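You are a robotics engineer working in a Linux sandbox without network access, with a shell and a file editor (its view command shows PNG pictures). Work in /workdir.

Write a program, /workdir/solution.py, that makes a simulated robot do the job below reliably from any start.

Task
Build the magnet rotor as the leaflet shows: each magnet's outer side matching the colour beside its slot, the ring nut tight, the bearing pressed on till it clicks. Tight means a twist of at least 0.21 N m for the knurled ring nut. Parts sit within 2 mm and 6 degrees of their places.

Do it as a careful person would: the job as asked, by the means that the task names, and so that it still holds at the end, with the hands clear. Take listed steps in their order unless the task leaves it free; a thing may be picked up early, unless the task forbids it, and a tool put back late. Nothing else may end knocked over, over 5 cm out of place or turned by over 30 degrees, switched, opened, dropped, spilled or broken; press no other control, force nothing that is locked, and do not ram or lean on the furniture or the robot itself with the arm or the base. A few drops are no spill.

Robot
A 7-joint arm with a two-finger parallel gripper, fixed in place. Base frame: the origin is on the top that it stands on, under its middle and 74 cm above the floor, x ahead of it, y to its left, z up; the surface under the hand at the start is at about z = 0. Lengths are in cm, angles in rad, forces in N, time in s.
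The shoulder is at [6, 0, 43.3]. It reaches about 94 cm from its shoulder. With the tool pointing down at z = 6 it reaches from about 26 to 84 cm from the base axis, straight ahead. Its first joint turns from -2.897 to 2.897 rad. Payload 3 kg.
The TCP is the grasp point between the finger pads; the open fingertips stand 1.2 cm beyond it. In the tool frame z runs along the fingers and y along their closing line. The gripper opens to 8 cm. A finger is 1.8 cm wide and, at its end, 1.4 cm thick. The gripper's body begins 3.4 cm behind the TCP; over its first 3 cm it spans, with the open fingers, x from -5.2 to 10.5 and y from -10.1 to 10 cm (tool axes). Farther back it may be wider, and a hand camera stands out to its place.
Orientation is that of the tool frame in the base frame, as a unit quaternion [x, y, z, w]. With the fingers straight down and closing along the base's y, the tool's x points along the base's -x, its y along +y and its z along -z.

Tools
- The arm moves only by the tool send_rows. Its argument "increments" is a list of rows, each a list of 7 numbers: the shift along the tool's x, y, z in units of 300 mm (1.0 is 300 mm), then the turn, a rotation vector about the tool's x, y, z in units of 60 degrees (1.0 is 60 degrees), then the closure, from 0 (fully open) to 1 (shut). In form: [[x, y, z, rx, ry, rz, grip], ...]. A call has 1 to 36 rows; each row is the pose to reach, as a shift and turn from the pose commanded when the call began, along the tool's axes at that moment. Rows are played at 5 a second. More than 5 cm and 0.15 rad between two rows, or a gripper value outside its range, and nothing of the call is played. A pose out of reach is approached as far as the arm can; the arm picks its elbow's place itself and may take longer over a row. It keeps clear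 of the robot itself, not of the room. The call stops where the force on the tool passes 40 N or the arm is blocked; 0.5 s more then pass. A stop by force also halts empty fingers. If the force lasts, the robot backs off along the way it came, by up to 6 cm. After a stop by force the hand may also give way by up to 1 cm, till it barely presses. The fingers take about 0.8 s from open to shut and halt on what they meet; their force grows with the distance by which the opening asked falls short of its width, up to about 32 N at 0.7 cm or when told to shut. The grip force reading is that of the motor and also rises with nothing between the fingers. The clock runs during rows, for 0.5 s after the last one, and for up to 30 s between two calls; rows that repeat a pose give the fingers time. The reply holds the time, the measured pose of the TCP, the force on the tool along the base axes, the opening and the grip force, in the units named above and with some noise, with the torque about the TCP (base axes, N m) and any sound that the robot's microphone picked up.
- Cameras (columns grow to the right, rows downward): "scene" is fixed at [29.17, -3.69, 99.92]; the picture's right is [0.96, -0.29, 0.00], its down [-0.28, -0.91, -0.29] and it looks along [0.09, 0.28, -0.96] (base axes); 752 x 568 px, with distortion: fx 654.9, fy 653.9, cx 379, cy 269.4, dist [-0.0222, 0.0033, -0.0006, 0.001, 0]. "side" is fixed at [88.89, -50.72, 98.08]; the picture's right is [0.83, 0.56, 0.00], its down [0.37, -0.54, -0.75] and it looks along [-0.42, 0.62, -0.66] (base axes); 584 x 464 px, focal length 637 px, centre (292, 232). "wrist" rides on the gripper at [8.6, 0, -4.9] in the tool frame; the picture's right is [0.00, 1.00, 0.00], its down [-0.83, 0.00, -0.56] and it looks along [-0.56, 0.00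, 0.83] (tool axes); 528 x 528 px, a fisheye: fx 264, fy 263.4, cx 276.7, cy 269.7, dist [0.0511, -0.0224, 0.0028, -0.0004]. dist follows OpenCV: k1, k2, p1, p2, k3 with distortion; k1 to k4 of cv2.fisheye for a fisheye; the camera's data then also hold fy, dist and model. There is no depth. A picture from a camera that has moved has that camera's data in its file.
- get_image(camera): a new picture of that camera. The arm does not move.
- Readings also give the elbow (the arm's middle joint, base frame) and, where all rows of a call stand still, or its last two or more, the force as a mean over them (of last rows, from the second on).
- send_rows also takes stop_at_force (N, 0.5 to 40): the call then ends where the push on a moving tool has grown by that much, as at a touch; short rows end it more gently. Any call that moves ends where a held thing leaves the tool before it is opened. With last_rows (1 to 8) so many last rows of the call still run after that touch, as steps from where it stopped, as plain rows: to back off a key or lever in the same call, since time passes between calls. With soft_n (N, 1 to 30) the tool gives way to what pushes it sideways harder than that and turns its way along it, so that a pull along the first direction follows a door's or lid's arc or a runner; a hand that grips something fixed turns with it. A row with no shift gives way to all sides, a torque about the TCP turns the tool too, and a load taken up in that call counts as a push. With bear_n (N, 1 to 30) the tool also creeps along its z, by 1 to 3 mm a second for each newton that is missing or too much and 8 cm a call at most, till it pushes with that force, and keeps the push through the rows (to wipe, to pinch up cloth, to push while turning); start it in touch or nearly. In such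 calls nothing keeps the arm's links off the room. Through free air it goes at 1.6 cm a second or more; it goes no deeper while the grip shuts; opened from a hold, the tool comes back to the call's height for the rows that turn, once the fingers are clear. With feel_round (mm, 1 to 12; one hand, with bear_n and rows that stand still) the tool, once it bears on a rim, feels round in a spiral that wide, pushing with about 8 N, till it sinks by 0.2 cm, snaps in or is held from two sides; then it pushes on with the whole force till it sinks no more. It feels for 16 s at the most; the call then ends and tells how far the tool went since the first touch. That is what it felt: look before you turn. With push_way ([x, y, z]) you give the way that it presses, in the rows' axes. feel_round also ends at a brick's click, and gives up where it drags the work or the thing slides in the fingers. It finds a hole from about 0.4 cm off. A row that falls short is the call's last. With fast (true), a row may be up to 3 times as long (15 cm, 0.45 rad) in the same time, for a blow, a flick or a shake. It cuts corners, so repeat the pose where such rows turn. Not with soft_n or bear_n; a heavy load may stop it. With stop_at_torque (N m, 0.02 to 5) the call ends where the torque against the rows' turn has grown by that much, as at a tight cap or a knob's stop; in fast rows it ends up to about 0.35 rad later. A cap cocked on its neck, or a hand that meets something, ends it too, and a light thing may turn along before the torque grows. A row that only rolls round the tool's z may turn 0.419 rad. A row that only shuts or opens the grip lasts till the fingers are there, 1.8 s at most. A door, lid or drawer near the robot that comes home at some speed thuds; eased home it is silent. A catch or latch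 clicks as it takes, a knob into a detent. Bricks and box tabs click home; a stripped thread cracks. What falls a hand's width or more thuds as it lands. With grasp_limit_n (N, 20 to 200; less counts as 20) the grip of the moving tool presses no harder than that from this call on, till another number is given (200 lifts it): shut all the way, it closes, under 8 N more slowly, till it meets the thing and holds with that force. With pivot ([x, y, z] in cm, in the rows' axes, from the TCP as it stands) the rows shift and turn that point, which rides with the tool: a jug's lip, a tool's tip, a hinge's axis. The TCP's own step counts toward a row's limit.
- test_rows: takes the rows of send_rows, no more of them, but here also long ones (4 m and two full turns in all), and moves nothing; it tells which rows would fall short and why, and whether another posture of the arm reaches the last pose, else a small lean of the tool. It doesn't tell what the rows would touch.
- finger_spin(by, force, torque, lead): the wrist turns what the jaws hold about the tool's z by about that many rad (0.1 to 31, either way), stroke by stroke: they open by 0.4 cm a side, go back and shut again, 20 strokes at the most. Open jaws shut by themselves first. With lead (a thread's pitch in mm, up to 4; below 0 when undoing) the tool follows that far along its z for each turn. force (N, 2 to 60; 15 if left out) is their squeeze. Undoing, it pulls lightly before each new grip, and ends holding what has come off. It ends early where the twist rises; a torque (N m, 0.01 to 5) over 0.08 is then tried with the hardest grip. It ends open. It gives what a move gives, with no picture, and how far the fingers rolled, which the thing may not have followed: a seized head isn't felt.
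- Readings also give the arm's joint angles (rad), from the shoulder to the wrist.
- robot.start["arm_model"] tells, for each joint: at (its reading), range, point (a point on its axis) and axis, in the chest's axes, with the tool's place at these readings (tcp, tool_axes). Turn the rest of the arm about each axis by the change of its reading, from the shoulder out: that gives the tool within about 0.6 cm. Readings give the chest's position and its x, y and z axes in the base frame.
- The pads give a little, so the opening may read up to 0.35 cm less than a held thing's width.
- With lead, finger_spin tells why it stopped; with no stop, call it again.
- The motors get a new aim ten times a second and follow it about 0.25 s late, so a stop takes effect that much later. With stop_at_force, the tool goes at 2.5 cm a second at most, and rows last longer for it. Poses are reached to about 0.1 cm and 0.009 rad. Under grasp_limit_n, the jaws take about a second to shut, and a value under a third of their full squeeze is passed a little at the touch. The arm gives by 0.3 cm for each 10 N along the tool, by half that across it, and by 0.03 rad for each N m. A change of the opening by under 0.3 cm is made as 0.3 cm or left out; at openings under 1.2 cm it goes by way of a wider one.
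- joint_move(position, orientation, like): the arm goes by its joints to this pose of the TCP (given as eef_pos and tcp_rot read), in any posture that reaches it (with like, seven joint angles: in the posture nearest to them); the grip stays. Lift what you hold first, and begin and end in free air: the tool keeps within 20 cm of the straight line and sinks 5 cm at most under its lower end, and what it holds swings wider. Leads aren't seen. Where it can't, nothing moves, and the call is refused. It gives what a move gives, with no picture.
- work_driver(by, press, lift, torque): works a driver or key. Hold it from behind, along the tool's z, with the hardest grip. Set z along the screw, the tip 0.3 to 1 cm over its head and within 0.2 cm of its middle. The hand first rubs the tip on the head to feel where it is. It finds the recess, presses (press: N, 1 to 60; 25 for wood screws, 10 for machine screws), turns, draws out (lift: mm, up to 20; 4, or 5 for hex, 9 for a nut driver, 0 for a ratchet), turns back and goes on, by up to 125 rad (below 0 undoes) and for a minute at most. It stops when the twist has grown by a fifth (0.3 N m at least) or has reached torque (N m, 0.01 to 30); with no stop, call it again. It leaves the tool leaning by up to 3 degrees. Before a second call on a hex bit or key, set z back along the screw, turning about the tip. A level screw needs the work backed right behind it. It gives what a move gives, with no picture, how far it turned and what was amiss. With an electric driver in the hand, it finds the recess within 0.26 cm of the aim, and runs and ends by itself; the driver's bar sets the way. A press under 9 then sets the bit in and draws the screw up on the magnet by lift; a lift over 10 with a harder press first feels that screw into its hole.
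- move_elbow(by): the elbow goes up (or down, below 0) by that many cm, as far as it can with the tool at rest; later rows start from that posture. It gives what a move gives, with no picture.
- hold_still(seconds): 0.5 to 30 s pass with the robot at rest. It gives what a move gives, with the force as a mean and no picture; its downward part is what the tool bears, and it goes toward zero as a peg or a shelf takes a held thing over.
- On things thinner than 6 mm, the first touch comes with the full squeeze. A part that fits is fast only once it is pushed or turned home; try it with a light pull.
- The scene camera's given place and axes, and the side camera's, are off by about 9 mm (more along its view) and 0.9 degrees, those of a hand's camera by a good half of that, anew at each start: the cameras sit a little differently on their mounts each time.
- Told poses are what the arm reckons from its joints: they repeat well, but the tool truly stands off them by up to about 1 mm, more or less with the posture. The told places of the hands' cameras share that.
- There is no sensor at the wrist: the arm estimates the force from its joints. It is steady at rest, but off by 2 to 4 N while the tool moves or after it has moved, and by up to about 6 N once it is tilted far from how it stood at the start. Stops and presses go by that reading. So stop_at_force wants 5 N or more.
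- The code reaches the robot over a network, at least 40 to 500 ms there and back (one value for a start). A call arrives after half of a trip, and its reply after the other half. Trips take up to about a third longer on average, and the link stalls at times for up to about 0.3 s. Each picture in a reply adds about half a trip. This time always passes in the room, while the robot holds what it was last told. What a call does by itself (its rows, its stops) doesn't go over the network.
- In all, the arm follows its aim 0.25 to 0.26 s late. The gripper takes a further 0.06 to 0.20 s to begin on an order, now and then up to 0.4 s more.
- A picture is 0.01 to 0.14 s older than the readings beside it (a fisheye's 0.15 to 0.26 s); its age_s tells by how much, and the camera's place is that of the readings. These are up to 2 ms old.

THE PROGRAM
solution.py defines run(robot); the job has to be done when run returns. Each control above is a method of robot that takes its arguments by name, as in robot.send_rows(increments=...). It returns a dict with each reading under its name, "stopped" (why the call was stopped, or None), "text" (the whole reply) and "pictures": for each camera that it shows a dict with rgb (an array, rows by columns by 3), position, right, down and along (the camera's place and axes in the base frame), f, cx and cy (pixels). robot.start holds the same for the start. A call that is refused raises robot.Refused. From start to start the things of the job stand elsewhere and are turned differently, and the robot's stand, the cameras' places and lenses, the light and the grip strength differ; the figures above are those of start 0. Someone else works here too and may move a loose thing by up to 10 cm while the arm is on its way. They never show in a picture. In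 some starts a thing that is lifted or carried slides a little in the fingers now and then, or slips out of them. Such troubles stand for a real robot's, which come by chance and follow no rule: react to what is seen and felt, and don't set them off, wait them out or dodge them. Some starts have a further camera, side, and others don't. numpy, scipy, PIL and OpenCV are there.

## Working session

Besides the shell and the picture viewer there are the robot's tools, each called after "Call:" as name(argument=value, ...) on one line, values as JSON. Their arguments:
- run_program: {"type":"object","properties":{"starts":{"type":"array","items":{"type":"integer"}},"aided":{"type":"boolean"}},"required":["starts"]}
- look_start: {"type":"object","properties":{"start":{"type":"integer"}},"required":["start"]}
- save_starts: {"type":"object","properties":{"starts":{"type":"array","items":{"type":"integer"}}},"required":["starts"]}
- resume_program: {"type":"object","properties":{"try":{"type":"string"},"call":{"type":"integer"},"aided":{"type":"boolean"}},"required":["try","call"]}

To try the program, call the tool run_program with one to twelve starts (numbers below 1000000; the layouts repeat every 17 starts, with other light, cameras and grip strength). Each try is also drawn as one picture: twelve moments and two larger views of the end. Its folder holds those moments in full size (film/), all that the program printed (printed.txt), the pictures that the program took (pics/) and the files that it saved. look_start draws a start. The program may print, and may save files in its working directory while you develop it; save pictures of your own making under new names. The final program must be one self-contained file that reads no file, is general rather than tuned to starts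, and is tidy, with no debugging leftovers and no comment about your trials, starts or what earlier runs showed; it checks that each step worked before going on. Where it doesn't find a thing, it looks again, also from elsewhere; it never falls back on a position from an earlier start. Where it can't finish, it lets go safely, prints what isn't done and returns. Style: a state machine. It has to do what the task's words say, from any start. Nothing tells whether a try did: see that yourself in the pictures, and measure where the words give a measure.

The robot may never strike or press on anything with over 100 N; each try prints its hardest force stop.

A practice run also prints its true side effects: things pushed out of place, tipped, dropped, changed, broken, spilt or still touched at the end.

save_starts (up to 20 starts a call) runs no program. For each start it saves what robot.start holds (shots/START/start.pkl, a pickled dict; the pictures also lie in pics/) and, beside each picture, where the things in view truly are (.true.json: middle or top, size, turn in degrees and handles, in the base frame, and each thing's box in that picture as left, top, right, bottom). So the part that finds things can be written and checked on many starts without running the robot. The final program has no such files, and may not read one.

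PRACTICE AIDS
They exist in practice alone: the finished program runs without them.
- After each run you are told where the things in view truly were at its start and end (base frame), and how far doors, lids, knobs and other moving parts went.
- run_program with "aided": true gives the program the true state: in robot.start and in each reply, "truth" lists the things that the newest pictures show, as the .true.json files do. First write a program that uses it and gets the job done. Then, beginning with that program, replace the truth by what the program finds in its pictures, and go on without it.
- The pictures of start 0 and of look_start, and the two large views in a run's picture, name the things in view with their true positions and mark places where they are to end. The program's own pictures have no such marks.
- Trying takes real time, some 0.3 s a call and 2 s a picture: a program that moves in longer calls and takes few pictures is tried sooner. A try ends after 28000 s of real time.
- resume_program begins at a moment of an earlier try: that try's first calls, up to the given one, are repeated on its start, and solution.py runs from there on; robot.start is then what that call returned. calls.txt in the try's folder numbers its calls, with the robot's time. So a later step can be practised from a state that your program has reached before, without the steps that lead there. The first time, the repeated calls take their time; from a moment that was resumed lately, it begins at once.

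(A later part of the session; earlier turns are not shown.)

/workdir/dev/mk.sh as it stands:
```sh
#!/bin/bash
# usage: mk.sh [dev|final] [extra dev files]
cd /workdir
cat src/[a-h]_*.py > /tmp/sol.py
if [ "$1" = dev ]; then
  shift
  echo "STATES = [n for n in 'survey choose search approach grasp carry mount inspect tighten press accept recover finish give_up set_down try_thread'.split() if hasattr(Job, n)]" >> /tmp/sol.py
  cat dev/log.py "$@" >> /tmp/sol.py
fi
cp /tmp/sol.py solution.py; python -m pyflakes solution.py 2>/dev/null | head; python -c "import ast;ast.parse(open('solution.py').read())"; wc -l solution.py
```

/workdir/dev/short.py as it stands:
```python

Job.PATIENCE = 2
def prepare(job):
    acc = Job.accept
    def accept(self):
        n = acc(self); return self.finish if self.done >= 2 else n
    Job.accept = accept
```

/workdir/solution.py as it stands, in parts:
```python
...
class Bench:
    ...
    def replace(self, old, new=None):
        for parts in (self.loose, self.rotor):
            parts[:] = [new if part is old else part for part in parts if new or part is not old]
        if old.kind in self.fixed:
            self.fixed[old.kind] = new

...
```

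Call:
run_program(starts=[107,109,111], aided=true)

```text
start 107: the program ran to its end; ended at 20 s after 6 calls; force stops 0; side effects: none; picture: runs/024_start107/film.png
truly, at the start (base frame, cm): rotor shaft middle [44.9, 5.0, 5.5], turned -154.0 degrees; balancing plate middle [57.0, 5.6, 0.4], turned -60.0 degrees; slotted rotor core middle [37.8, 16.0, 1.5], turned 163.0 degrees; rotor magnet middle [60.8, -17.0, 1.9], turned -45.0 degrees; rotor magnet middle [63.1, -19.2, 1.9], turned 135.0 degrees; rotor magnet middle [65.3, -21.5, 1.9], turned 135.0 degrees; rotor magnet middle [67.6, -23.8, 1.9], turned -45.0 degrees; rotor magnet middle [69.9, -26.0, 1.9], turned 135.0 degrees; rotor magnet middle [72.1, -28.3, 1.9], turned -45.0 degrees; knurled ring nut middle [59.6, -10.1, 0.6], turned -131.0 degrees; rotor bearing middle [76.1, -13.1, 0.4], turned -19.0 degrees
truly, at the end (base frame, cm): rotor shaft middle [44.9, 5.0, 5.5], turned -154.0 degrees; balancing plate middle [57.0, 5.6, 0.4], turned -60.0 degrees; slotted rotor core middle [37.8, 16.0, 1.5], turned 163.0 degrees; rotor magnet middle [60.8, -17.0, 1.9], turned -45.0 degrees; rotor magnet middle [63.1, -19.2, 1.9], turned 135.0 degrees; rotor magnet middle [65.3, -21.5, 1.9], turned 135.0 degrees; rotor magnet middle [67.6, -23.8, 1.9], turned -45.0 degrees; rotor magnet middle [69.9, -26.0, 1.9], turned 135.0 degrees; rotor magnet middle [72.1, -28.3, 1.9], turned -45.0 degrees; knurled ring nut middle [59.6, -10.1, 0.6], turned -131.0 degrees; rotor bearing middle [76.1, -13.1, 0.4], turned -19.0 degrees
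Traceback (most recent call last):
  File "solution.py", line 2016, in run
    job.run()
    ~~~~~~~^^
  File "solution.py", line 1582, in run
    state = state()
  File "solution.py", line 2008, in g
    try: return f(self)
                ~^^^^^^
  File "solution.py", line 1597, in survey
    self.scout.survey()
    ~~~~~~~~~~~~~~~~~^^
  File "solution.py", line 1410, in survey
    high = self.tour([(middle - outward, HIGH), *((middle, HIGH, swivel) for swivel in (-1.4, 0, 1.4)),
  File "solution.py", line 1357, in tour
    views.append(self.look())
                 ~~~~~~~~~^^
  File "solution.py", line 1951, in look
    v = _look(self); j = CTX['job']
  File "solution.py", line 1345, in look
    picture = self.robot.get_image(camera="wrist")["pictures"]["wrist"]
              ~~~~~~~~~~~~~~~~~~~~^^^^^^^^^^^^^^^^
  File "solution.py", line 1942, in f
    print(s.n, name, f"t{r['time']:.1f}", r['eef_pos'], r['tcp_rot'], 'q', r['joint angles'], 'rows', len(k.get('increments', [])), np.round(np.array(k['increments'][-1][:3]) * 30, 2) if 'increments' in k else [np.round(k[a], 2) for a in ('position', 'like') if a in k], {a: b for a, b in r.items() if a not in KNOWN} if name != 'get_image' else '', file=FULL, flush=True)
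                         ~^^^^^^^^
KeyError: 'time'
time 19.3

start 109: the program ran to its end; ended at 20 s after 6 calls; force stops 0; side effects: none; picture: runs/024_start109/film.png
truly, at the start (base frame, cm): rotor shaft middle [31.2, 42.2, 5.5], turned 23.0 degrees; balancing plate middle [17.0, 24.5, 0.4], turned -10.0 degrees; slotted rotor core middle [33.7, 14.0, 1.5], turned 161.0 degrees; rotor magnet middle [45.0, 26.0, 1.9], turned 0.0 degrees; rotor magnet middle [48.2, 26.0, 1.9], turned -180.0 degrees; rotor magnet middle [51.4, 26.0, 1.9], turned -180.0 degrees; rotor magnet middle [54.6, 26.0, 1.9], turned 0.0 degrees; rotor magnet middle [57.8, 26.0, 1.9], turned -180.0 degrees; rotor magnet middle [61.0, 26.0, 1.9], turned 0.0 degrees; knurled ring nut middle [40.9, 36.4, 0.6], turned 113.0 degrees; rotor bearing middle [48.8, 35.3, 0.4], turned 97.0 degrees; leaflet middle [33.1, 59.8, 13.3], turned 4.0 degrees
truly, at the end (base frame, cm): rotor shaft middle [31.2, 42.2, 5.5], turned 23.0 degrees; balancing plate middle [17.0, 24.5, 0.4], turned -10.0 degrees; slotted rotor core middle [33.7, 14.0, 1.5], turned 161.0 degrees; rotor magnet middle [45.0, 26.0, 1.9], turned 0.0 degrees; rotor magnet middle [48.2, 26.0, 1.9], turned -180.0 degrees; rotor magnet middle [51.4, 26.0, 1.9], turned -180.0 degrees; rotor magnet middle [54.6, 26.0, 1.9], turned 0.0 degrees; rotor magnet middle [57.8, 26.0, 1.9], turned -180.0 degrees; rotor magnet middle [61.0, 26.0, 1.9], turned 0.0 degrees; knurled ring nut middle [40.9, 36.4, 0.6], turned 113.0 degrees; rotor bearing middle [48.8, 35.3, 0.4], turned 97.0 degrees; leaflet middle [33.1, 59.8, 13.3], turned 4.0 degrees
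Traceback (most recent call last):
  File "solution.py", line 2016, in run
    job.run()
    ~~~~~~~^^
  File "solution.py", line 1582, in run
    state = state()
  File "solution.py", line 2008, in g
    try: return f(self)
                ~^^^^^^
  File "solution.py", line 1597, in survey
    self.scout.survey()
    ~~~~~~~~~~~~~~~~~^^
  File "solution.py", line 1410, in survey
    high = self.tour([(middle - outward, HIGH), *((middle, HIGH, swivel) for swivel in (-1.4, 0, 1.4)),
  File "solution.py", line 1357, in tour
    views.append(self.look())
                 ~~~~~~~~~^^
  File "solution.py", line 1951, in look
    v = _look(self); j = CTX['job']
  File "solution.py", line 1345, in look
    picture = self.robot.get_image(camera="wrist")["pictures"]["wrist"]
              ~~~~~~~~~~~~~~~~~~~~^^^^^^^^^^^^^^^^
  File "solution.py", line 1942, in f
    print(s.n, name, f"t{r['time']:.1f}", r['eef_pos'], r['tcp_rot'], 'q', r['joint angles'], 'rows', len(k.get('increments', [])), np.round(np.array(k['increments'][-1][:3]) * 30, 2) if 'increments' in k else [np.round(k[a], 2) for a in ('position', 'like') if a in k], {a: b for a, b in r.items() if a not in KNOWN} if name != 'get_image' else '', file=FULL, flush=True)
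                         ~^^^^^^^^
KeyError: 'time'
time 19.1

start 111: the program ran to its end; ended at 21 s after 6 calls; force stops 0; side effects: none; picture: runs/024_start111/film.png
truly, at the start (base frame, cm): rotor shaft middle [21.3, 33.9, 5.5], turned -126.0 degrees; balancing plate middle [9.7, 48.3, 0.4], turned 36.0 degrees; slotted rotor core middle [37.0, 21.9, 1.5], turned 106.0 degrees; rotor magnet middle [55.0, 31.0, 1.9], turned 0.0 degrees; rotor magnet middle [58.2, 31.0, 1.9], turned -180.0 degrees; rotor magnet middle [61.4, 31.0, 1.9], turned -180.0 degrees; rotor magnet middle [64.6, 31.0, 1.9], turned 0.0 degrees; rotor magnet middle [67.8, 31.0, 1.9], turned -180.0 degrees; rotor magnet middle [71.0, 31.0, 1.9], turned 0.0 degrees; knurled ring nut middle [46.8, 33.0, 0.6], turned -59.0 degrees; rotor bearing middle [56.8, 40.4, 0.4], turned 101.0 degrees; leaflet middle [36.2, 66.6, 13.3], turned 1.0 degrees
truly, at the end (base frame, cm): rotor shaft middle [21.3, 33.9, 5.5], turned -126.0 degrees; balancing plate middle [9.7, 48.3, 0.4], turned 36.0 degrees; slotted rotor core middle [37.0, 21.9, 1.5], turned 106.0 degrees; rotor magnet middle [55.0, 31.0, 1.9], turned 0.0 degrees; rotor magnet middle [58.2, 31.0, 1.9], turned -180.0 degrees; rotor magnet middle [61.4, 31.0, 1.9], turned -180.0 degrees; rotor magnet middle [64.6, 31.0, 1.9], turned 0.0 degrees; rotor magnet middle [67.8, 31.0, 1.9], turned -180.0 degrees; rotor magnet middle [71.0, 31.0, 1.9], turned 0.0 degrees; knurled ring nut middle [46.8, 33.0, 0.6], turned -59.0 degrees; rotor bearing middle [56.8, 40.4, 0.4], turned 101.0 degrees
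Traceback (most recent call last):
  File "solution.py", line 2016, in run
    job.run()
    ~~~~~~~^^
  File "solution.py", line 1582, in run
    state = state()
  File "solution.py", line 2008, in g
    try: return f(self)
                ~^^^^^^
  File "solution.py", line 1597, in survey
    self.scout.survey()
    ~~~~~~~~~~~~~~~~~^^
  File "solution.py", line 1410, in survey
    high = self.tour([(middle - outward, HIGH), *((middle, HIGH, swivel) for swivel in (-1.4, 0, 1.4)),
  File "solution.py", line 1357, in tour
    views.append(self.look())
                 ~~~~~~~~~^^
  File "solution.py", line 1951, in look
    v = _look(self); j = CTX['job']
  File "solution.py", line 1345, in look
    picture = self.robot.get_image(camera="wrist")["pictures"]["wrist"]
              ~~~~~~~~~~~~~~~~~~~~^^^^^^^^^^^^^^^^
  File "solution.py", line 1942, in f
    print(s.n, name, f"t{r['time']:.1f}", r['eef_pos'], r['tcp_rot'], 'q', r['joint angles'], 'rows', len(k.get('increments', [])), np.round(np.array(k['increments'][-1][:3]) * 30, 2) if 'increments' in k else [np.round(k[a], 2) for a in ('position', 'like') if a in k], {a: b for a, b in r.items() if a not in KNOWN} if name != 'get_image' else '', file=FULL, flush=True)
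                         ~^^^^^^^^
KeyError: 'time'
time 19.9
```

```bash
cd /workdir && python - <<'E'
s=open('dev/log.py').read()
s=s.replace("""            print(s.n, name, f"t{r['time']:.1f}\"""","""            if name != 'get_image': print(s.n, name, f"t{r['time']:.1f}\"""")
open('dev/log.py','w').write(s)
E
dev/mk.sh dev dev/short.py; grep -n "file=FULL" solution.py | cut -c1-120
```

```text
2026 solution.py
1942:            if name != 'get_image': print(s.n, name, f"t{r['time']:.1f}", r['eef_pos'], r['tcp_rot'], 'q', r['joint
```

Call:
run_program(starts=[107,109,111], aided=true)

```text
start 107: the program ran to its end; ended at 194 s after 88 calls; force stops 0; side effects: none; picture: runs/025_start107/film.png
truly, at the start (base frame, cm): rotor shaft middle [44.9, 5.0, 5.5], turned -154.0 degrees; balancing plate middle [57.0, 5.6, 0.4], turned -60.0 degrees; slotted rotor core middle [37.8, 16.0, 1.5], turned 163.0 degrees; rotor magnet middle [60.8, -17.0, 1.9], turned -45.0 degrees; rotor magnet middle [63.1, -19.2, 1.9], turned 135.0 degrees; rotor magnet middle [65.3, -21.5, 1.9], turned 135.0 degrees; rotor magnet middle [67.6, -23.8, 1.9], turned -45.0 degrees; rotor magnet middle [69.9, -26.0, 1.9], turned 135.0 degrees; rotor magnet middle [72.1, -28.3, 1.9], turned -45.0 degrees; knurled ring nut middle [59.6, -10.1, 0.6], turned -131.0 degrees; rotor bearing middle [76.1, -13.1, 0.4], turned -19.0 degrees
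truly, at the end (base frame, cm): rotor shaft middle [52.3, -4.3, 6.7], turned -47.0 degrees; balancing plate middle [57.0, 5.6, 0.4], turned -60.0 degrees; slotted rotor core middle [52.3, -4.3, 6.7], turned 134.0 degrees; rotor magnet middle [60.8, -17.0, 1.9], turned -45.0 degrees; rotor magnet middle [63.1, -19.2, 1.9], turned 135.0 degrees; rotor magnet middle [65.3, -21.5, 1.9], turned 135.0 degrees; rotor magnet middle [67.6, -23.8, 1.9], turned -45.0 degrees; rotor magnet middle [69.9, -26.0, 1.9], turned 135.0 degrees; rotor magnet middle [72.1, -28.3, 1.9], turned -45.0 degrees; knurled ring nut middle [59.6, -10.1, 0.6], turned -131.0 degrees; rotor bearing middle [76.1, -13.1, 0.4], turned -19.0 degrees; leaflet middle [81.4, 6.8, 13.3], turned -49.0 degrees
The rotor is built.
time 194.3

start 109: the program ran to its end; ended at 296 s after 138 calls; force stops 0; side effects: none; picture: runs/025_start109/film.png
truly, at the start (base frame, cm): rotor shaft middle [31.2, 42.2, 5.5], turned 23.0 degrees; balancing plate middle [17.0, 24.5, 0.4], turned -10.0 degrees; slotted rotor core middle [33.7, 14.0, 1.5], turned 161.0 degrees; rotor magnet middle [45.0, 26.0, 1.9], turned 0.0 degrees; rotor magnet middle [48.2, 26.0, 1.9], turned -180.0 degrees; rotor magnet middle [51.4, 26.0, 1.9], turned -180.0 degrees; rotor magnet middle [54.6, 26.0, 1.9], turned 0.0 degrees; rotor magnet middle [57.8, 26.0, 1.9], turned -180.0 degrees; rotor magnet middle [61.0, 26.0, 1.9], turned 0.0 degrees; knurled ring nut middle [40.9, 36.4, 0.6], turned 113.0 degrees; rotor bearing middle [48.8, 35.3, 0.4], turned 97.0 degrees; leaflet middle [33.1, 59.8, 13.3], turned 4.0 degrees
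truly, at the end (base frame, cm): rotor shaft middle [30.0, 29.0, 6.7], turned -3.0 degrees; balancing plate middle [17.0, 24.5, 0.4], turned -10.0 degrees; slotted rotor core middle [30.0, 29.0, 6.7], turned 180.0 degrees; rotor magnet middle [45.0, 26.0, 1.9], turned 0.0 degrees; rotor magnet middle [48.2, 26.0, 1.9], turned -180.0 degrees; rotor magnet middle [51.4, 26.0, 1.9], turned -180.0 degrees; rotor magnet middle [54.6, 26.0, 1.9], turned 0.0 degrees; rotor magnet middle [57.8, 26.0, 1.9], turned -180.0 degrees; rotor magnet middle [61.0, 26.0, 1.9], turned 0.0 degrees; knurled ring nut middle [40.9, 36.4, 0.6], turned 113.0 degrees; rotor bearing middle [48.8, 35.3, 0.4], turned 97.0 degrees; leaflet middle [33.1, 59.8, 13.3], turned 4.0 degrees
  (1) approach: the core is not where it was
The rotor is built.
time 295.5

start 111: the program ran to its end; ended at 178 s after 70 calls; force stops 0; side effects: none; picture: runs/025_start111/film.png
truly, at the start (base frame, cm): rotor shaft middle [21.3, 33.9, 5.5], turned -126.0 degrees; balancing plate middle [9.7, 48.3, 0.4], turned 36.0 degrees; slotted rotor core middle [37.0, 21.9, 1.5], turned 106.0 degrees; rotor magnet middle [55.0, 31.0, 1.9], turned 0.0 degrees; rotor magnet middle [58.2, 31.0, 1.9], turned -180.0 degrees; rotor magnet middle [61.4, 31.0, 1.9], turned -180.0 degrees; rotor magnet middle [64.6, 31.0, 1.9], turned 0.0 degrees; rotor magnet middle [67.8, 31.0, 1.9], turned -180.0 degrees; rotor magnet middle [71.0, 31.0, 1.9], turned 0.0 degrees; knurled ring nut middle [46.8, 33.0, 0.6], turned -59.0 degrees; rotor bearing middle [56.8, 40.4, 0.4], turned 101.0 degrees; leaflet middle [36.2, 66.6, 13.3], turned 1.0 degrees
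truly, at the end (base frame, cm): rotor shaft middle [40.0, 34.0, 6.7], turned 177.0 degrees; balancing plate middle [9.7, 48.3, 0.4], turned 36.0 degrees; slotted rotor core middle [37.0, 21.9, 1.5], turned 106.0 degrees; rotor magnet middle [55.0, 31.0, 1.9], turned 0.0 degrees; rotor magnet middle [58.2, 31.0, 1.9], turned -180.0 degrees; rotor magnet middle [61.4, 31.0, 1.9], turned -180.0 degrees; rotor magnet middle [64.6, 31.0, 1.9], turned 0.0 degrees; rotor magnet middle [67.8, 31.0, 1.9], turned -180.0 degrees; rotor magnet middle [71.0, 31.0, 1.9], turned 0.0 degrees; knurled ring nut middle [46.8, 33.0, 0.6], turned -59.0 degrees; rotor bearing middle [56.8, 40.4, 0.4], turned 101.0 degrees; leaflet middle [36.2, 66.6, 13.3], turned 1.0 degrees
  (1) approach: the arm can't reach its aim
  (1) approach: no free way for the arm
  (1) approach: no free way for the arm
Not done: core, magnet, magnet, magnet, magnet, magnet, magnet, plate, ring nut, bearing
time 177.6
```

```bash
cd /workdir; tail -16 runs/025_start111/log.txt | cut -c1-900; tail -14 runs/025_start111/full.txt | cut -c1-330
```

```text
  height 1.2060569580101899 at [39.93 34.1   1.2 ] err [-0.07  0.1  -0.07] dyaw 0 tilt 0/0
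[accept] shaft 0 t167 cpu68 call 66 p [45.93 33.13 17.57] yaw 171 lean 0.00 gap 1.79
[choose] core 1 t167 cpu68 call 66 p [45.93 33.13 17.57] yaw 171 lean 0.00 gap 1.79
[approach] core 1 t167 cpu68 call 66 p [45.93 33.13 17.57] yaw 171 lean 0.00 gap 1.79
  MOVE FAILED the arm can't reach its aim goal [39.91 34.13 17.  ] yaw 1 lean -0.00 at [41.81 33.89 17.19] off 0.954 q [ 2.17  1.4  -1.39  2.29  1.56  1.32  2.07] run|g|approach|travel|leave
   TEXT time: 177.6 | eef_pos: [41.81, 33.89, 17.19] | tcp_rot: [0.886, 0.463, -0.001, 0.0] | ft_force: [0.4, 0.2, -0.3] | torque: [-0.07, 0.22, -0.13] | finger_gap: 1.79 | grasp_force: 0.1 | joint angles: [2.166, 1.401, -1.391, 2.288, 1.559, 1.325, 2.072] | elbow: [-4.9, 30.61, 47.21] | out of reach, approached as far as the arm can: row 1 (row 1: joint 7 at its end (1 is at the shoulder); short by 0.2 cm and 0.122 rad) | joints allow a turn about the tool's z of: [0.0, -5.76] | chest position: [-0.0, -0.0, 43.29] | chest axes: [[1.0, 0.0, 0.0], [0.0, 1.0, 0.0], [0.0, 0.0, 1.0]]
  TROUBLE the arm can't reach its aim
[recover] core 1 t178 cpu68 call 70 p [41.81 33.89 17.19] yaw 55 lean 0.00 gap 1.79
[choose] core 1 t178 cpu68 call 70 p [41.81 33.89 17.19] yaw 55 lean 0.00 gap 1.79
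[approach] core 1 t178 cpu68 call 70 p [41.81 33.89 17.19] yaw 55 lean 0.00 gap 1.79
  TROUBLE no free way for the arm
[recover] core 1 t178 cpu69 call 70 p [41.81 33.89 17.19] yaw 55 lean 0.00 gap 1.79
[choose] core 1 t178 cpu69 call 70 p [41.81 33.89 17.19] yaw 55 lean 0.00 gap 1.79
[approach] core 1 t178 cpu69 call 70 p [41.81 33.89 17.19] yaw 55 lean 0.00 gap 1.79
  TROUBLE no free way for the arm
[give_up] core 1 t178 cpu69 call 70 p [41.81 33.89 17.19] yaw 55 lean 0.00 gap 1.79
55 send_rows t149.6 [39.84, 33.99, 13.31] [-0.368, 0.93, 0.001, 0.001] q [0.485, 0.447, 0.244, 2.423, -0.354, 0.302, 0.291] rows 9 [ 0.14  0.02 -0.  ] {"joints allow a turn about the tool's z of": [2.793, -4.538]}
56 send_rows t152.1 [40.04, 34.06, 13.24] [-0.225, 0.974, 0.0, -0.003] q [0.546, 0.443, 0.194, 2.417, -0.271, 0.302, 0.527] rows 9 [-0.1  -0.03  0.  ] {"joints allow a turn about the tool's z of": [2.443, -4.712]}
57 send_rows t154.6 [39.82, 34.0, 12.99] [-0.077, 0.997, 0.001, 0.001] q [0.627, 0.443, 0.129, 2.428, -0.197, 0.276, 0.778] rows 9 [0.12 0.03 0.  ] {"joints allow a turn about the tool's z of": [2.269, -5.061]}
58 send_rows t157.1 [39.99, 34.08, 12.59] [0.074, 0.997, -0.002, 0.001] q [0.703, 0.454, 0.065, 2.421, -0.117, 0.272, 1.023] rows 9 [-0.09  0.03  0.  ] {"joints allow a turn about the tool's z of": [1.92, -5.411]}
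59 send_rows t159.1 [39.96, 34.07, 12.12] [0.075, 0.997, -0.001, 0.001] q [0.707, 0.466, 0.061, 2.417, -0.119, 0.262, 1.026] rows 6 [0. 0. 0.] {'mean force': [-0.45, -0.63, 0.43], "joints allow a turn about the tool's z of": [1.92, -5.411]}
60 send_rows t161.0 [39.97, 34.07, 11.58] [0.075, 0.997, -0.002, 0.001] q [0.71, 0.482, 0.058, 2.412, -0.122, 0.251, 1.028] rows 6 [0. 0. 0.] {'mean force': [-0.62, -0.52, 0.22], "joints allow a turn about the tool's z of": [1.92, -5.411]}
61 send_rows t162.5 [39.97, 34.07, 11.6] [0.075, 0.997, -0.002, 0.001] q [0.71, 0.482, 0.058, 2.412, -0.122, 0.251, 1.028] rows 3 [0. 0. 0.] {'mean force': [-1.07, 0.22, 2.31], "joints allow a turn about the tool's z of": [1.92, -5.411]}
62 send_rows t164.0 [39.94, 34.07, 15.6] [0.075, 0.997, -0.001, 0.001] q [0.691, 0.365, 0.082, 2.443, -0.099, 0.335, 1.011] rows 4 [-0.01 -0.02 -3.98] {"joints allow a turn about the tool's z of": [1.92, -5.411]}
64 send_rows t165.6 [39.89, 34.02, 17.55] [0.075, 0.997, -0.002, 0.001] q [0.682, 0.309, 0.093, 2.456, -0.086, 0.38, 1.0] rows 1 [-0.   -0.01 -1.94] {"joints allow a turn about the tool's z of": [1.92, -5.411]}
65 send_rows t167.1 [45.93, 33.13, 17.57] [0.075, 0.997, -0.001, 0.001] q [0.609, 0.382, 0.077, 2.325, -0.075, 0.438, 0.897] rows 4 [-6.    0.    0.01] {"joints allow a turn about the tool's z of": [1.92, -5.236]}
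67 send_rows t174.8 [41.78, 33.93, 17.23] [0.886, 0.464, 0.0, 0.0] q [2.168, 1.405, -1.393, 2.288, 1.562, 1.328, 2.072] rows 23 [6.07 0.05 0.49] {'out of reach, approached as far as the arm can': 'row 17 (row 17: joint 7 at its end (1 is at the shoulder); short by 0.3 cm and 0.175 rad)', "joints allow a turn about the tool's z o
68 send_rows t175.8 [41.82, 33.89, 17.19] [0.886, 0.463, -0.001, 0.0] q [2.166, 1.401, -1.391, 2.288, 1.559, 1.325, 2.072] rows 8 [-0.9  -1.65  0.23] {'out of reach, approached as far as the arm can': 'row 1 (row 1: joint 7 at its end (1 is at the shoulder); short by 0.2 cm and 0.122 rad)', "joints allow a turn about the tool's 
69 send_rows t176.7 [41.82, 33.89, 17.19] [0.886, 0.463, -0.001, 0.0] q [2.166, 1.401, -1.391, 2.288, 1.559, 1.325, 2.072] rows 8 [-0.89 -1.71  0.19] {'out of reach, approached as far as the arm can': 'row 1 (row 1: joint 7 at its end (1 is at the shoulder); short by 0.2 cm and 0.122 rad)', "joints allow a turn about the tool's 
70 send_rows t177.6 [41.81, 33.89, 17.19] [0.886, 0.463, -0.001, 0.0] q [2.166, 1.401, -1.391, 2.288, 1.559, 1.325, 2.072] rows 8 [-0.89 -1.71  0.19] {'out of reach, approached as far as the arm can': 'row 1 (row 1: joint 7 at its end (1 is at the shoulder); short by 0.2 cm and 0.122 rad)', "joints allow a turn about the tool's 
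```

```bash
cd /workdir && grep -h "MOVE FAILED\|TEXT\|REFUSED" runs/025_start10[79]/log.txt | cut -c1-600; tail -28 runs/025_start107/full.txt | cut -c1-260 | head -12; echo; grep -n "^\[" runs/025_start109/log.txt | tail -14; grep -l "reach its aim" runs/*/printed.txt
```

```text
54 send_rows t136.7 [50.73, 1.59, 17.46] [0.795, -0.607, 0.002, -0.001] q [-0.895, 0.398, 0.813, 2.52, -0.728, 0.436, -1.281] rows 3 [-6.    0.    0.01] {"joints allow a turn about the tool's z of": [4.712, -2.618]}
56 send_rows t144.1 [52.27, -4.25, 17.02] [0.795, -0.607, 0.0, -0.002] q [-0.969, 0.44, 0.77, 2.463, -0.73, 0.456, -1.412] rows 3 [6.   0.05 0.49] {"joints allow a turn about the tool's z of": [4.712, -2.443]}
57 joint_move t146.2 [44.92, 8.23, 17.03] [-0.56, 0.829, -0.002, 0.001] q [-0.281, 0.197, 0.419, 2.712, -0.325, 0.258, -0.745] rows 0 [array([44.89,  8.22, 17.  ]), array([-0.29,  0.2 ,  0.42,  2.71, -0.32,  0.26, -0.75])] {}
58 joint_move t148.3 [37.81, 15.94, 17.0] [-0.238, 0.971, 0.0, 0.0] q [0.426, 0.103, 0.033, 2.85, -0.019, 0.187, -0.002] rows 0 [array([37.78, 15.93, 17.  ]), array([ 0.46,  0.1 , -0.  ,  2.85, -0.  ,  0.19, -0.02])] {}
59 send_rows t150.0 [37.83, 15.93, 17.0] [-0.238, 0.971, 0.0, 0.0] q [0.424, 0.105, 0.035, 2.848, -0.017, 0.188, -0.005] rows 2 [-0. -0.  0.] {'mean force': [1.46, 0.15, 0.82], "joints allow a turn about the tool's z of": [2.967, -4.538]}
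61 send_rows t152.6 [37.77, 15.89, 7.03] [-0.238, 0.971, 0.0, 0.0] q [0.463, 0.513, -0.01, 2.738, -0.051, -0.11, 0.021] rows 5 [ 0.  0. 10.] {"joints allow a turn about the tool's z of": [3.142, -4.712]}
63 send_rows t154.9 [37.81, 15.91, 5.45] [-0.243, 0.97, 0.0, 0.0] q [0.466, 0.574, -0.014, 2.71, -0.054, -0.145, 0.016] rows 3 [-0.03  0.01  1.5 ] {"joints allow a turn about the tool's z of": [3.316, -4.712]}
64 send_rows t157.0 [37.8, 15.91, 2.99] [-0.243, 0.97, 0.0, 0.0] q [0.469, 0.668, -0.016, 2.667, -0.051, -0.194, 0.016] rows 7 [0.  0.  2.5] {"joints allow a turn about the tool's z of": [4.887, -6.283]}
65 send_rows t158.2 [37.8, 15.91, 3.0] [-0.243, 0.97, 0.0, 0.0] q [0.469, 0.668, -0.016, 2.667, -0.051, -0.194, 0.016] rows 2 [0. 0. 0.] {'mean force': [-0.67, 0.48, 1.18], "joints allow a turn about the tool's z of": [4.887, -6.283]}
66 send_rows t160.7 [37.79, 15.91, 3.01] [-0.243, 0.97, -0.001, 0.0] q [0.475, 0.668, -0.019, 2.667, -0.049, -0.195, 0.017] rows 7 [0. 0. 0.] {'mean force': [-0.9, 0.37, 1.65], "joints allow a turn about the tool's z of": [4.887, -6.283]}
67 send_rows t162.2 [37.81, 15.94, 4.95] [-0.243, 0.97, -0.001, 0.0] q [0.473, 0.593, -0.017, 2.702, -0.051, -0.155, 0.017] rows 4 [ 0.  0. -2.] {"joints allow a turn about the tool's z of": [3.316, -4.712]}
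68 send_rows t164.0 [37.74, 15.92, 17.02] [-0.243, 0.97, -0.001, 0.0] q [0.424, 0.103, 0.033, 2.852, -0.03, 0.187, -0.003] rows 4 [  0.   0. -12.] {"joints allow a turn about the tool's z of": [2.967, -4.363]}

68:[accept] shaft 0 t157 cpu69 call 67 p [35.44 31.53 17.51] yaw -154 lean -0.00 gap 1.71
69:[choose] core 1 t157 cpu69 call 67 p [35.44 31.53 17.51] yaw -154 lean -0.00 gap 1.71
70:[approach] core 1 t157 cpu74 call 67 p [35.44 31.53 17.51] yaw -154 lean -0.00 gap 1.71
76:[recover] core 1 t178 cpu75 call 73 p [33.66 14.04  6.96] yaw -154 lean -0.20 gap 7.22
77:[choose] core 1 t180 cpu75 call 74 p [33.65 14.03 17.1 ] yaw -154 lean -0.20 gap 7.22
78:[search] core 1 t180 cpu75 call 74 p [33.65 14.03 17.1 ] yaw -154 lean -0.20 gap 7.22
90:[choose] core 1 t239 cpu80 call 109 p [33.87 11.15 11.97] yaw 81 lean 0.00 gap 8.01
91:[approach] core 1 t239 cpu88 call 109 p [33.87 11.15 11.97] yaw 81 lean 0.00 gap 8.01
96:[grasp] core 1 t257 cpu89 call 115 p [30.74  9.86  7.  ] yaw -155 lean -0.00 gap 7.2
98:[carry] core 1 t266 cpu89 call 120 p [30.71  9.92  5.  ] yaw -155 lean -0.00 gap 5.77
108:[mount] core 1 t278 cpu90 call 128 p [29.99 29.   16.67] yaw -135 lean 0.00 gap 5.77
110:[inspect] core 1 t288 cpu90 call 131 p [30.   28.99  8.97] yaw -135 lean 0.00 gap 6.58
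116:[accept] core 1 t292 cpu91 call 136 p [34.28 33.16 17.49] yaw -135 lean 0.00 gap 6.58
117:[finish] magnet 2 t292 cpu91 call 136 p [34.28 33.16 17.49] yaw -135 lean 0.00 gap 6.58
runs/011_start10/printed.txt
runs/015_start11/printed.txt
runs/017_start17/printed.txt
runs/018_start20/printed.txt
runs/018_start21/printed.txt
runs/018_start24/printed.txt
runs/018_start26/printed.txt
runs/023_start101/printed.txt
runs/023_start107/printed.txt
runs/023_start108/printed.txt
runs/023_start109/printed.txt
runs/023_start111/printed.txt
runs/025_start111/printed.txt
```

```bash
cd /workdir && awk '{print $1,$2,$4}' runs/023_start101/calls.txt | sed -n '300,372p' | tr '\n' ';'; echo; awk '{print $1,$2,$4}' runs/023_start108/calls.txt | sed -n '30,150p' | tr '\n' ';'
cat > dev/probe.py <<'E'
import pickle
def run(robot):
    print(robot.start['text'][:1200])
    print(list(robot.start))
    pickle.dump(robot.start, open('probe.pkl', 'wb'))
E
cp dev/probe.py solution.py
```

```text
300 562.9 send_rows;301 565.8 joint_move;302 567.5 send_rows;303 568.1 get_image;304 569.8 send_rows;305 574.1 joint_move;306 578.4 joint_move;307 580.0 send_rows;308 580.7 get_image;309 585.0 send_rows;310 588.2 joint_move;311 591.0 joint_move;312 594.1 joint_move;313 595.5 send_rows;314 596.1 get_image;315 598.5 send_rows;316 599.1 get_image;317 601.1 send_rows;318 603.3 send_rows;319 604.5 send_rows;320 607.2 send_rows;321 608.7 send_rows;322 609.8 send_rows;323 611.6 send_rows;324 614.9 joint_move;325 617.8 joint_move;326 620.9 joint_move;327 622.7 send_rows;328 623.7 send_rows;329 624.8 send_rows;330 625.8 send_rows;331 626.8 send_rows;332 627.9 send_rows;333 628.9 send_rows;334 630.0 send_rows;335 631.0 send_rows;336 632.1 send_rows;337 633.1 send_rows;338 634.2 send_rows;339 635.2 send_rows;340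 636.2 send_rows;341 637.2 send_rows;342 638.3 send_rows;343 639.3 send_rows;344 640.3 send_rows;345 641.4 send_rows;346 642.4 send_rows;347 643.4 send_rows;348 644.4 send_rows;349 645.5 send_rows;350 646.5 send_rows;351 647.5 send_rows;352 648.6 send_rows;353 649.6 send_rows;354 650.7 send_rows;355 651.7 send_rows;356 652.7 send_rows;357 653.8 send_rows;358 654.8 send_rows;359 655.8 send_rows;360 656.9 send_rows;361 657.9 send_rows;362 658.9 send_rows;363 659.9 send_rows;364 661.0 send_rows;365 662.1 send_rows;366 663.1 send_rows;367 664.1 send_rows;368 665.2 send_rows;369 666.2 send_rows;370 667.3 send_rows;371 668.3 send_rows;372 669.4 send_rows;
30 105.8 send_rows;31 106.4 get_image;32 108.0 send_rows;33 108.7 get_image;34 110.7 send_rows;35 112.9 send_rows;36 114.1 send_rows;37 116.7 send_rows;38 118.4 send_rows;39 121.4 send_rows;40 122.7 send_rows;41 125.6 joint_move;42 128.8 joint_move;43 131.6 joint_move;44 133.6 send_rows;45 134.2 get_image;46 136.5 joint_move;47 138.8 joint_move;48 139.4 get_image;49 143.4 joint_move;50 144.0 get_image;51 150.9 joint_move;52 152.3 send_rows;53 152.9 get_image;54 154.4 send_rows;55 156.9 joint_move;56 159.3 joint_move;57 159.9 get_image;58 166.9 joint_move;59 167.5 get_image;60 169.6 joint_move;61 171.8 joint_move;62 172.4 get_image;63 176.4 joint_move;64 177.0 get_image;65 184.0 joint_move;66 185.5 send_rows;67 186.1 get_image;68 187.5 send_rows;69 189.5 joint_move;70 190.1 get_image;71 194.0 joint_move;72 194.6 get_image;73 198.6 joint_move;74 199.2 get_image;75 201.8 joint_move;76 206.7 joint_move;77 209.2 send_rows;78 209.8 get_image;79 212.2 send_rows;80 213.2 send_rows;81 214.2 send_rows;82 215.3 send_rows;83 231.8 send_rows;84 234.2 joint_move;85 235.8 send_rows;86 236.4 get_image;87 238.1 send_rows;88 241.0 joint_move;89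 242.7 send_rows;90 243.3 get_image;91 245.0 send_rows;92 247.9 joint_move;93 249.5 send_rows;94 250.1 get_image;95 251.8 send_rows;96 256.1 joint_move;97 260.4 joint_move;98 262.0 send_rows;99 262.7 get_image;100 264.6 send_rows;101 266.9 joint_move;102 269.6 joint_move;103 271.0 send_rows;104 271.6 get_image;105 273.0 send_rows;106 275.9 joint_move;107 277.4 send_rows;108 278.0 get_image;109 279.4 send_rows;110 282.3 joint_move;111 283.7 send_rows;112 284.3 get_image;113 285.8 send_rows;114 288.3 joint_move;115 290.4 joint_move;116 291.8 send_rows;117 292.5 get_image;118 294.3 send_rows;119 297.3 joint_move;120 300.7 joint_move;121 301.3 get_image;122 305.0 joint_move;123 308.3 joint_move;124 308.9 get_image;125 312.1 joint_move;126 315.8 joint_move;127 316.4 get_image;128 318.7 send_rows;129 322.0 joint_move;130 326.9 send_rows;131 331.0 send_rows;132 333.2 send_rows;133 333.9 get_image;134 337.8 joint_move;135 341.3 joint_move;136 341.9 get_image;137 345.8 joint_move;138 348.8 joint_move;139 349.4 get_image;140 382.2 joint_move;141 385.1 joint_move;142 388.0 joint_move;143 389.4 send_rows;144 390.1 get_image;145 391.4 send_rows;146 394.4 joint_move;147 395.8 send_rows;148 396.4 get_image;149 397.8 send_rows;150 400.7 joint_move;
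```

Call:
resume_program(try="runs/023_start109", call=107)

```text
start 109: the program ran to its end; ended at 242 s after 0 calls; force stops 0; side effects: none; picture: runs/026_start109/film.png
truly, at the start (base frame, cm): rotor shaft middle [31.2, 42.2, 5.5], turned 23.0 degrees; balancing plate middle [17.0, 24.5, 0.4], turned -10.0 degrees; slotted rotor core middle [33.7, 14.0, 1.5], turned 161.0 degrees; rotor magnet middle [45.0, 26.0, 1.9], turned 0.0 degrees; rotor magnet middle [48.2, 26.0, 1.9], turned -180.0 degrees; rotor magnet middle [51.4, 26.0, 1.9], turned -180.0 degrees; rotor magnet middle [54.6, 26.0, 1.9], turned 0.0 degrees; rotor magnet middle [57.8, 26.0, 1.9], turned -180.0 degrees; rotor magnet middle [61.0, 26.0, 1.9], turned 0.0 degrees; knurled ring nut middle [40.9, 36.4, 0.6], turned 113.0 degrees; rotor bearing middle [48.8, 35.3, 0.4], turned 97.0 degrees; leaflet middle [33.1, 59.8, 13.3], turned 4.0 degrees
truly, at the end (base frame, cm): rotor shaft middle [30.0, 29.0, 6.7], turned -3.0 degrees; balancing plate middle [17.0, 24.5, 0.4], turned -10.0 degrees; slotted rotor core middle [25.3, 12.3, 1.5], turned 162.0 degrees; rotor magnet middle [45.0, 26.0, 1.9], turned 0.0 degrees; rotor magnet middle [48.2, 26.0, 1.9], turned -180.0 degrees; rotor magnet middle [51.4, 26.0, 1.9], turned -180.0 degrees; rotor magnet middle [54.6, 26.0, 1.9], turned 0.0 degrees; rotor magnet middle [57.8, 26.0, 1.9], turned -180.0 degrees; rotor magnet middle [61.0, 26.0, 1.9], turned 0.0 degrees; knurled ring nut middle [40.9, 36.4, 0.6], turned 113.0 degrees; rotor bearing middle [48.8, 35.3, 0.4], turned 97.0 degrees
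time: 242.4
eef_pos: [28.09, 10.99, 17.0]
tcp_rot: [0.452, 0.892, 0.003, 0.0]
ft_force: [1.4, -0.9, 0.0]
torque: [0.06, 0.1, -0.04]
finger_gap: 8.01
grasp_force: 0.0
joint angles: [2.466, 0.555, -1.497, 3.033, 1.48, 0.555, 0.459]
elbow: [-2.32, 17.19, 69.8]
out of reach, approached as far as the arm can: row 8 (row 8: joint 4 at its end (1 is at the shoulder); short by 0.5 cm and 0.017 rad)
joints allow a turn about the tool's z of: [1.571, -4.014]
chest position: [0.01, 0.04, 43.3]
chest axes: [[1.0, 0.0, 0.0], [0.0, 1.0, 0.0], [0.0, 0.0, 1.0]]
['stopped', 'text', 'time', 'eef_pos', 'tcp_rot', 'ft_force', 'torque', 'finger_gap', 'grasp_force', 'joint angles', 'elbow', 'out of reach, approached as far as the arm can', "joints allow a turn about the tool's z of", 'chest position', 'chest axes', 'pictures', 'arm_model']
```

View /workdir/runs/023_start108/film.png

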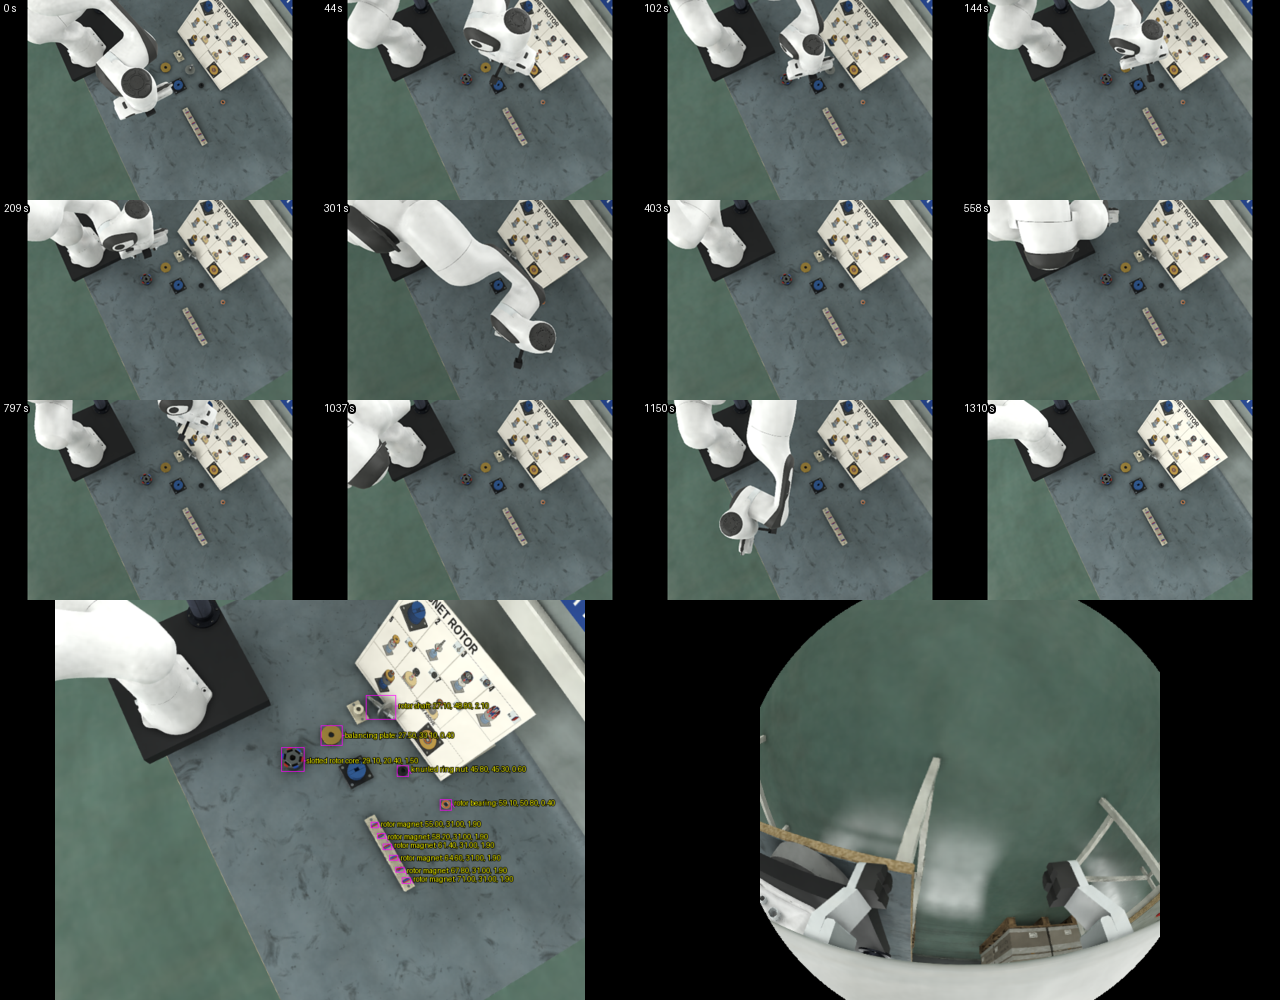

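Call:
resume_program(try="runs/023_start101", call=328)

```text
start 101: the program ran to its end; ended at 625 s after 0 calls; force stops 0; side effects: none; picture: runs/027_start101/film.png
truly, at the start (base frame, cm): rotor shaft middle [21.5, 25.4, 6.3], turned 4.0 degrees; balancing plate middle [20.3, 25.1, 0.4], turned -35.0 degrees; slotted rotor core middle [39.7, 33.0, 1.5], turned 107.0 degrees; rotor magnet middle [50.0, 21.0, 1.9], turned 0.0 degrees; rotor magnet middle [53.2, 21.0, 1.9], turned -180.0 degrees; rotor magnet middle [56.4, 21.0, 1.9], turned -180.0 degrees; rotor magnet middle [59.6, 21.0, 1.9], turned 0.0 degrees; rotor magnet middle [62.8, 21.0, 1.9], turned -180.0 degrees; rotor magnet middle [66.0, 21.0, 1.9], turned 0.0 degrees; knurled ring nut middle [56.0, 35.3, 0.6], turned 106.0 degrees; rotor bearing middle [50.3, 34.6, 0.4], turned -126.0 degrees
truly, at the end (base frame, cm): rotor shaft middle [45.1, 26.7, 2.1], turned -110.0 degrees; balancing plate middle [20.3, 25.0, 0.4], turned -36.0 degrees; slotted rotor core middle [35.2, 24.0, 4.5], turned 119.0 degrees; rotor magnet middle [34.0, 25.7, 7.0], turned 120.0 degrees; rotor magnet middle [36.2, 22.2, 4.5], turned 119.0 degrees; rotor magnet middle [34.1, 22.3, 4.5], turned -121.0 degrees; rotor magnet middle [40.4, 23.2, 0.3], turned -77.0 degrees; rotor magnet middle [38.5, 31.8, 0.3], turned -146.0 degrees; rotor magnet middle [34.2, 24.0, 6.3], turned -48.0 degrees; knurled ring nut middle [56.0, 35.3, 0.6], turned 106.0 degrees; rotor bearing middle [50.3, 34.6, 0.4], turned -126.0 degrees; leaflet middle [39.3, 55.3, 13.3], turned 8.0 degrees
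time: 624.9
eef_pos: [25.17, 27.6, 19.95]
tcp_rot: [0.501, 0.866, -0.002, 0.001]
ft_force: [0.2, -0.7, 0.0]
torque: [0.19, 0.01, 0.02]
finger_gap: 7.99
grasp_force: 0.0
joint angles: [-0.833, 0.609, 1.52, 2.817, -1.183, 0.67, -3.468]
elbow: [24.5, -8.11, 69.02]
out of reach, approached as far as the arm can: row 1 (row 1: the arm would meet the robot's body; short by 2.5 cm and 0.0 rad)
joints allow a turn about the tool's z of: [6.283, -0.175]
chest position: [-0.02, 0.01, 43.31]
chest axes: [[1.0, 0.0, 0.0], [0.0, 1.0, 0.0], [0.0, 0.0, 1.0]]
['stopped', 'text', 'time', 'eef_pos', 'tcp_rot', 'ft_force', 'torque', 'finger_gap', 'grasp_force', 'joint angles', 'elbow', 'out of reach, approached as far as the arm can', "joints allow a turn about the tool's z of", 'chest position', 'chest axes', 'pictures', 'arm_model']
```

```bash
cd /workdir && cat dev/fake.py | head -70; cat dev/t22.py | head -40; cat /tmp/ed.py
```

```text
exec(open('/workdir/dev/vis.py').read()); build(*ALL); np.set_printoptions(precision=2,suppress=True,linewidth=220)
class Fake:
    class Refused(Exception): pass
    def __init__(s,k):
        s.start=pickle.load(open(f'/workdir/shots/{k}/start.pkl','rb')); s.K=Kinematics(s.start); s.q=np.array(s.start['joint angles']); s.gap=8.0
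        s.pose=Pose(np.array(s.start['eef_pos']),Rotation.from_quat(s.start['tcp_rot']).as_matrix()); T={}
        for f in glob.glob(f'/workdir/shots/{k}/pics/*.true.json'):
            j=json.load(open(f)); j=j if isinstance(j,list) else j['things']
            for t in j: T[(t['name'],tuple(np.round(t['centre'][:2])))]=t
        s.things=true_things(dict(truth=list(T.values())))
    def reply(s): return {'eef_pos':s.pose.p,'tcp_rot':Rotation.from_matrix(s.pose.R).as_quat(),'joint angles':s.q,'finger_gap':s.gap,'stopped':None}
    def send_rows(s,increments,**k):
        p0=s.pose
        for r in np.array(increments):
            p=p0*Pose(r[:3]*30,turn(r[3:6]*TAU/6)); q=s.K.solve(p,s.q)
            if q is None: break
            s.q,s.pose,s.gap=q,p,8*(1-r[6])
        return s.reply()
    def joint_move(s,position,orientation,like):
        s.pose=Pose(np.array(position),Rotation.from_quat(orientation).as_matrix()); s.q=np.array(like); return s.reply()
def setup(k):
    r=Fake(k); a=Arm(r); a.travel_height=LOW; b=Bench(); p=Planner(a,b)
    for t in r.things.values():
        if isinstance(t.kind,Part): b.loose.append(t)
        else: b.fixed[t.kind]=t
    if LEAFLET in b.fixed: b.fixed[WALL]=b.wall()
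    return r,a,b,p
exec(open('/workdir/dev/surv.py').read())
for r in RUNS[int(sys.argv[1])::2]:
    if r[9:] in ('21','33','17'): continue
    I=[s for s in load(r) if s['tag']=='inspect shaft 0'][-2:]
    if I:
        p=[t for t in I[0]['things'] if t.kind is SHAFT][-1]; o=[t for t in I[0]['things'] if t is not p]; V=[s['view'] for s in I]
        F=[fit(p.at(p.pose.at_height(z)),V,freedom(.1,.1,.2),o) for z in (-0.6,0,0.6,1.2,1.8,2.4,3.0)]
        print(r[9:],np.array([q for _,q in F]),round(max(F,key=lambda f:f[1])[0].pose.p[2],2),flush=True)
def sub(f,a,b):
    f='/workdir/src/'+f; s=open(f).read(); assert s.count(a)==1,(f,a,s.count(a)); open(f,'w').write(s.replace(a,b))
def between(f,a,b,new):
    f='/workdir/src/'+f; s=open(f).read(); i=s.index(a); j=s.index(b,i) if b else len(s); open(f,'w').write(s[:i]+new+s[j:])
```

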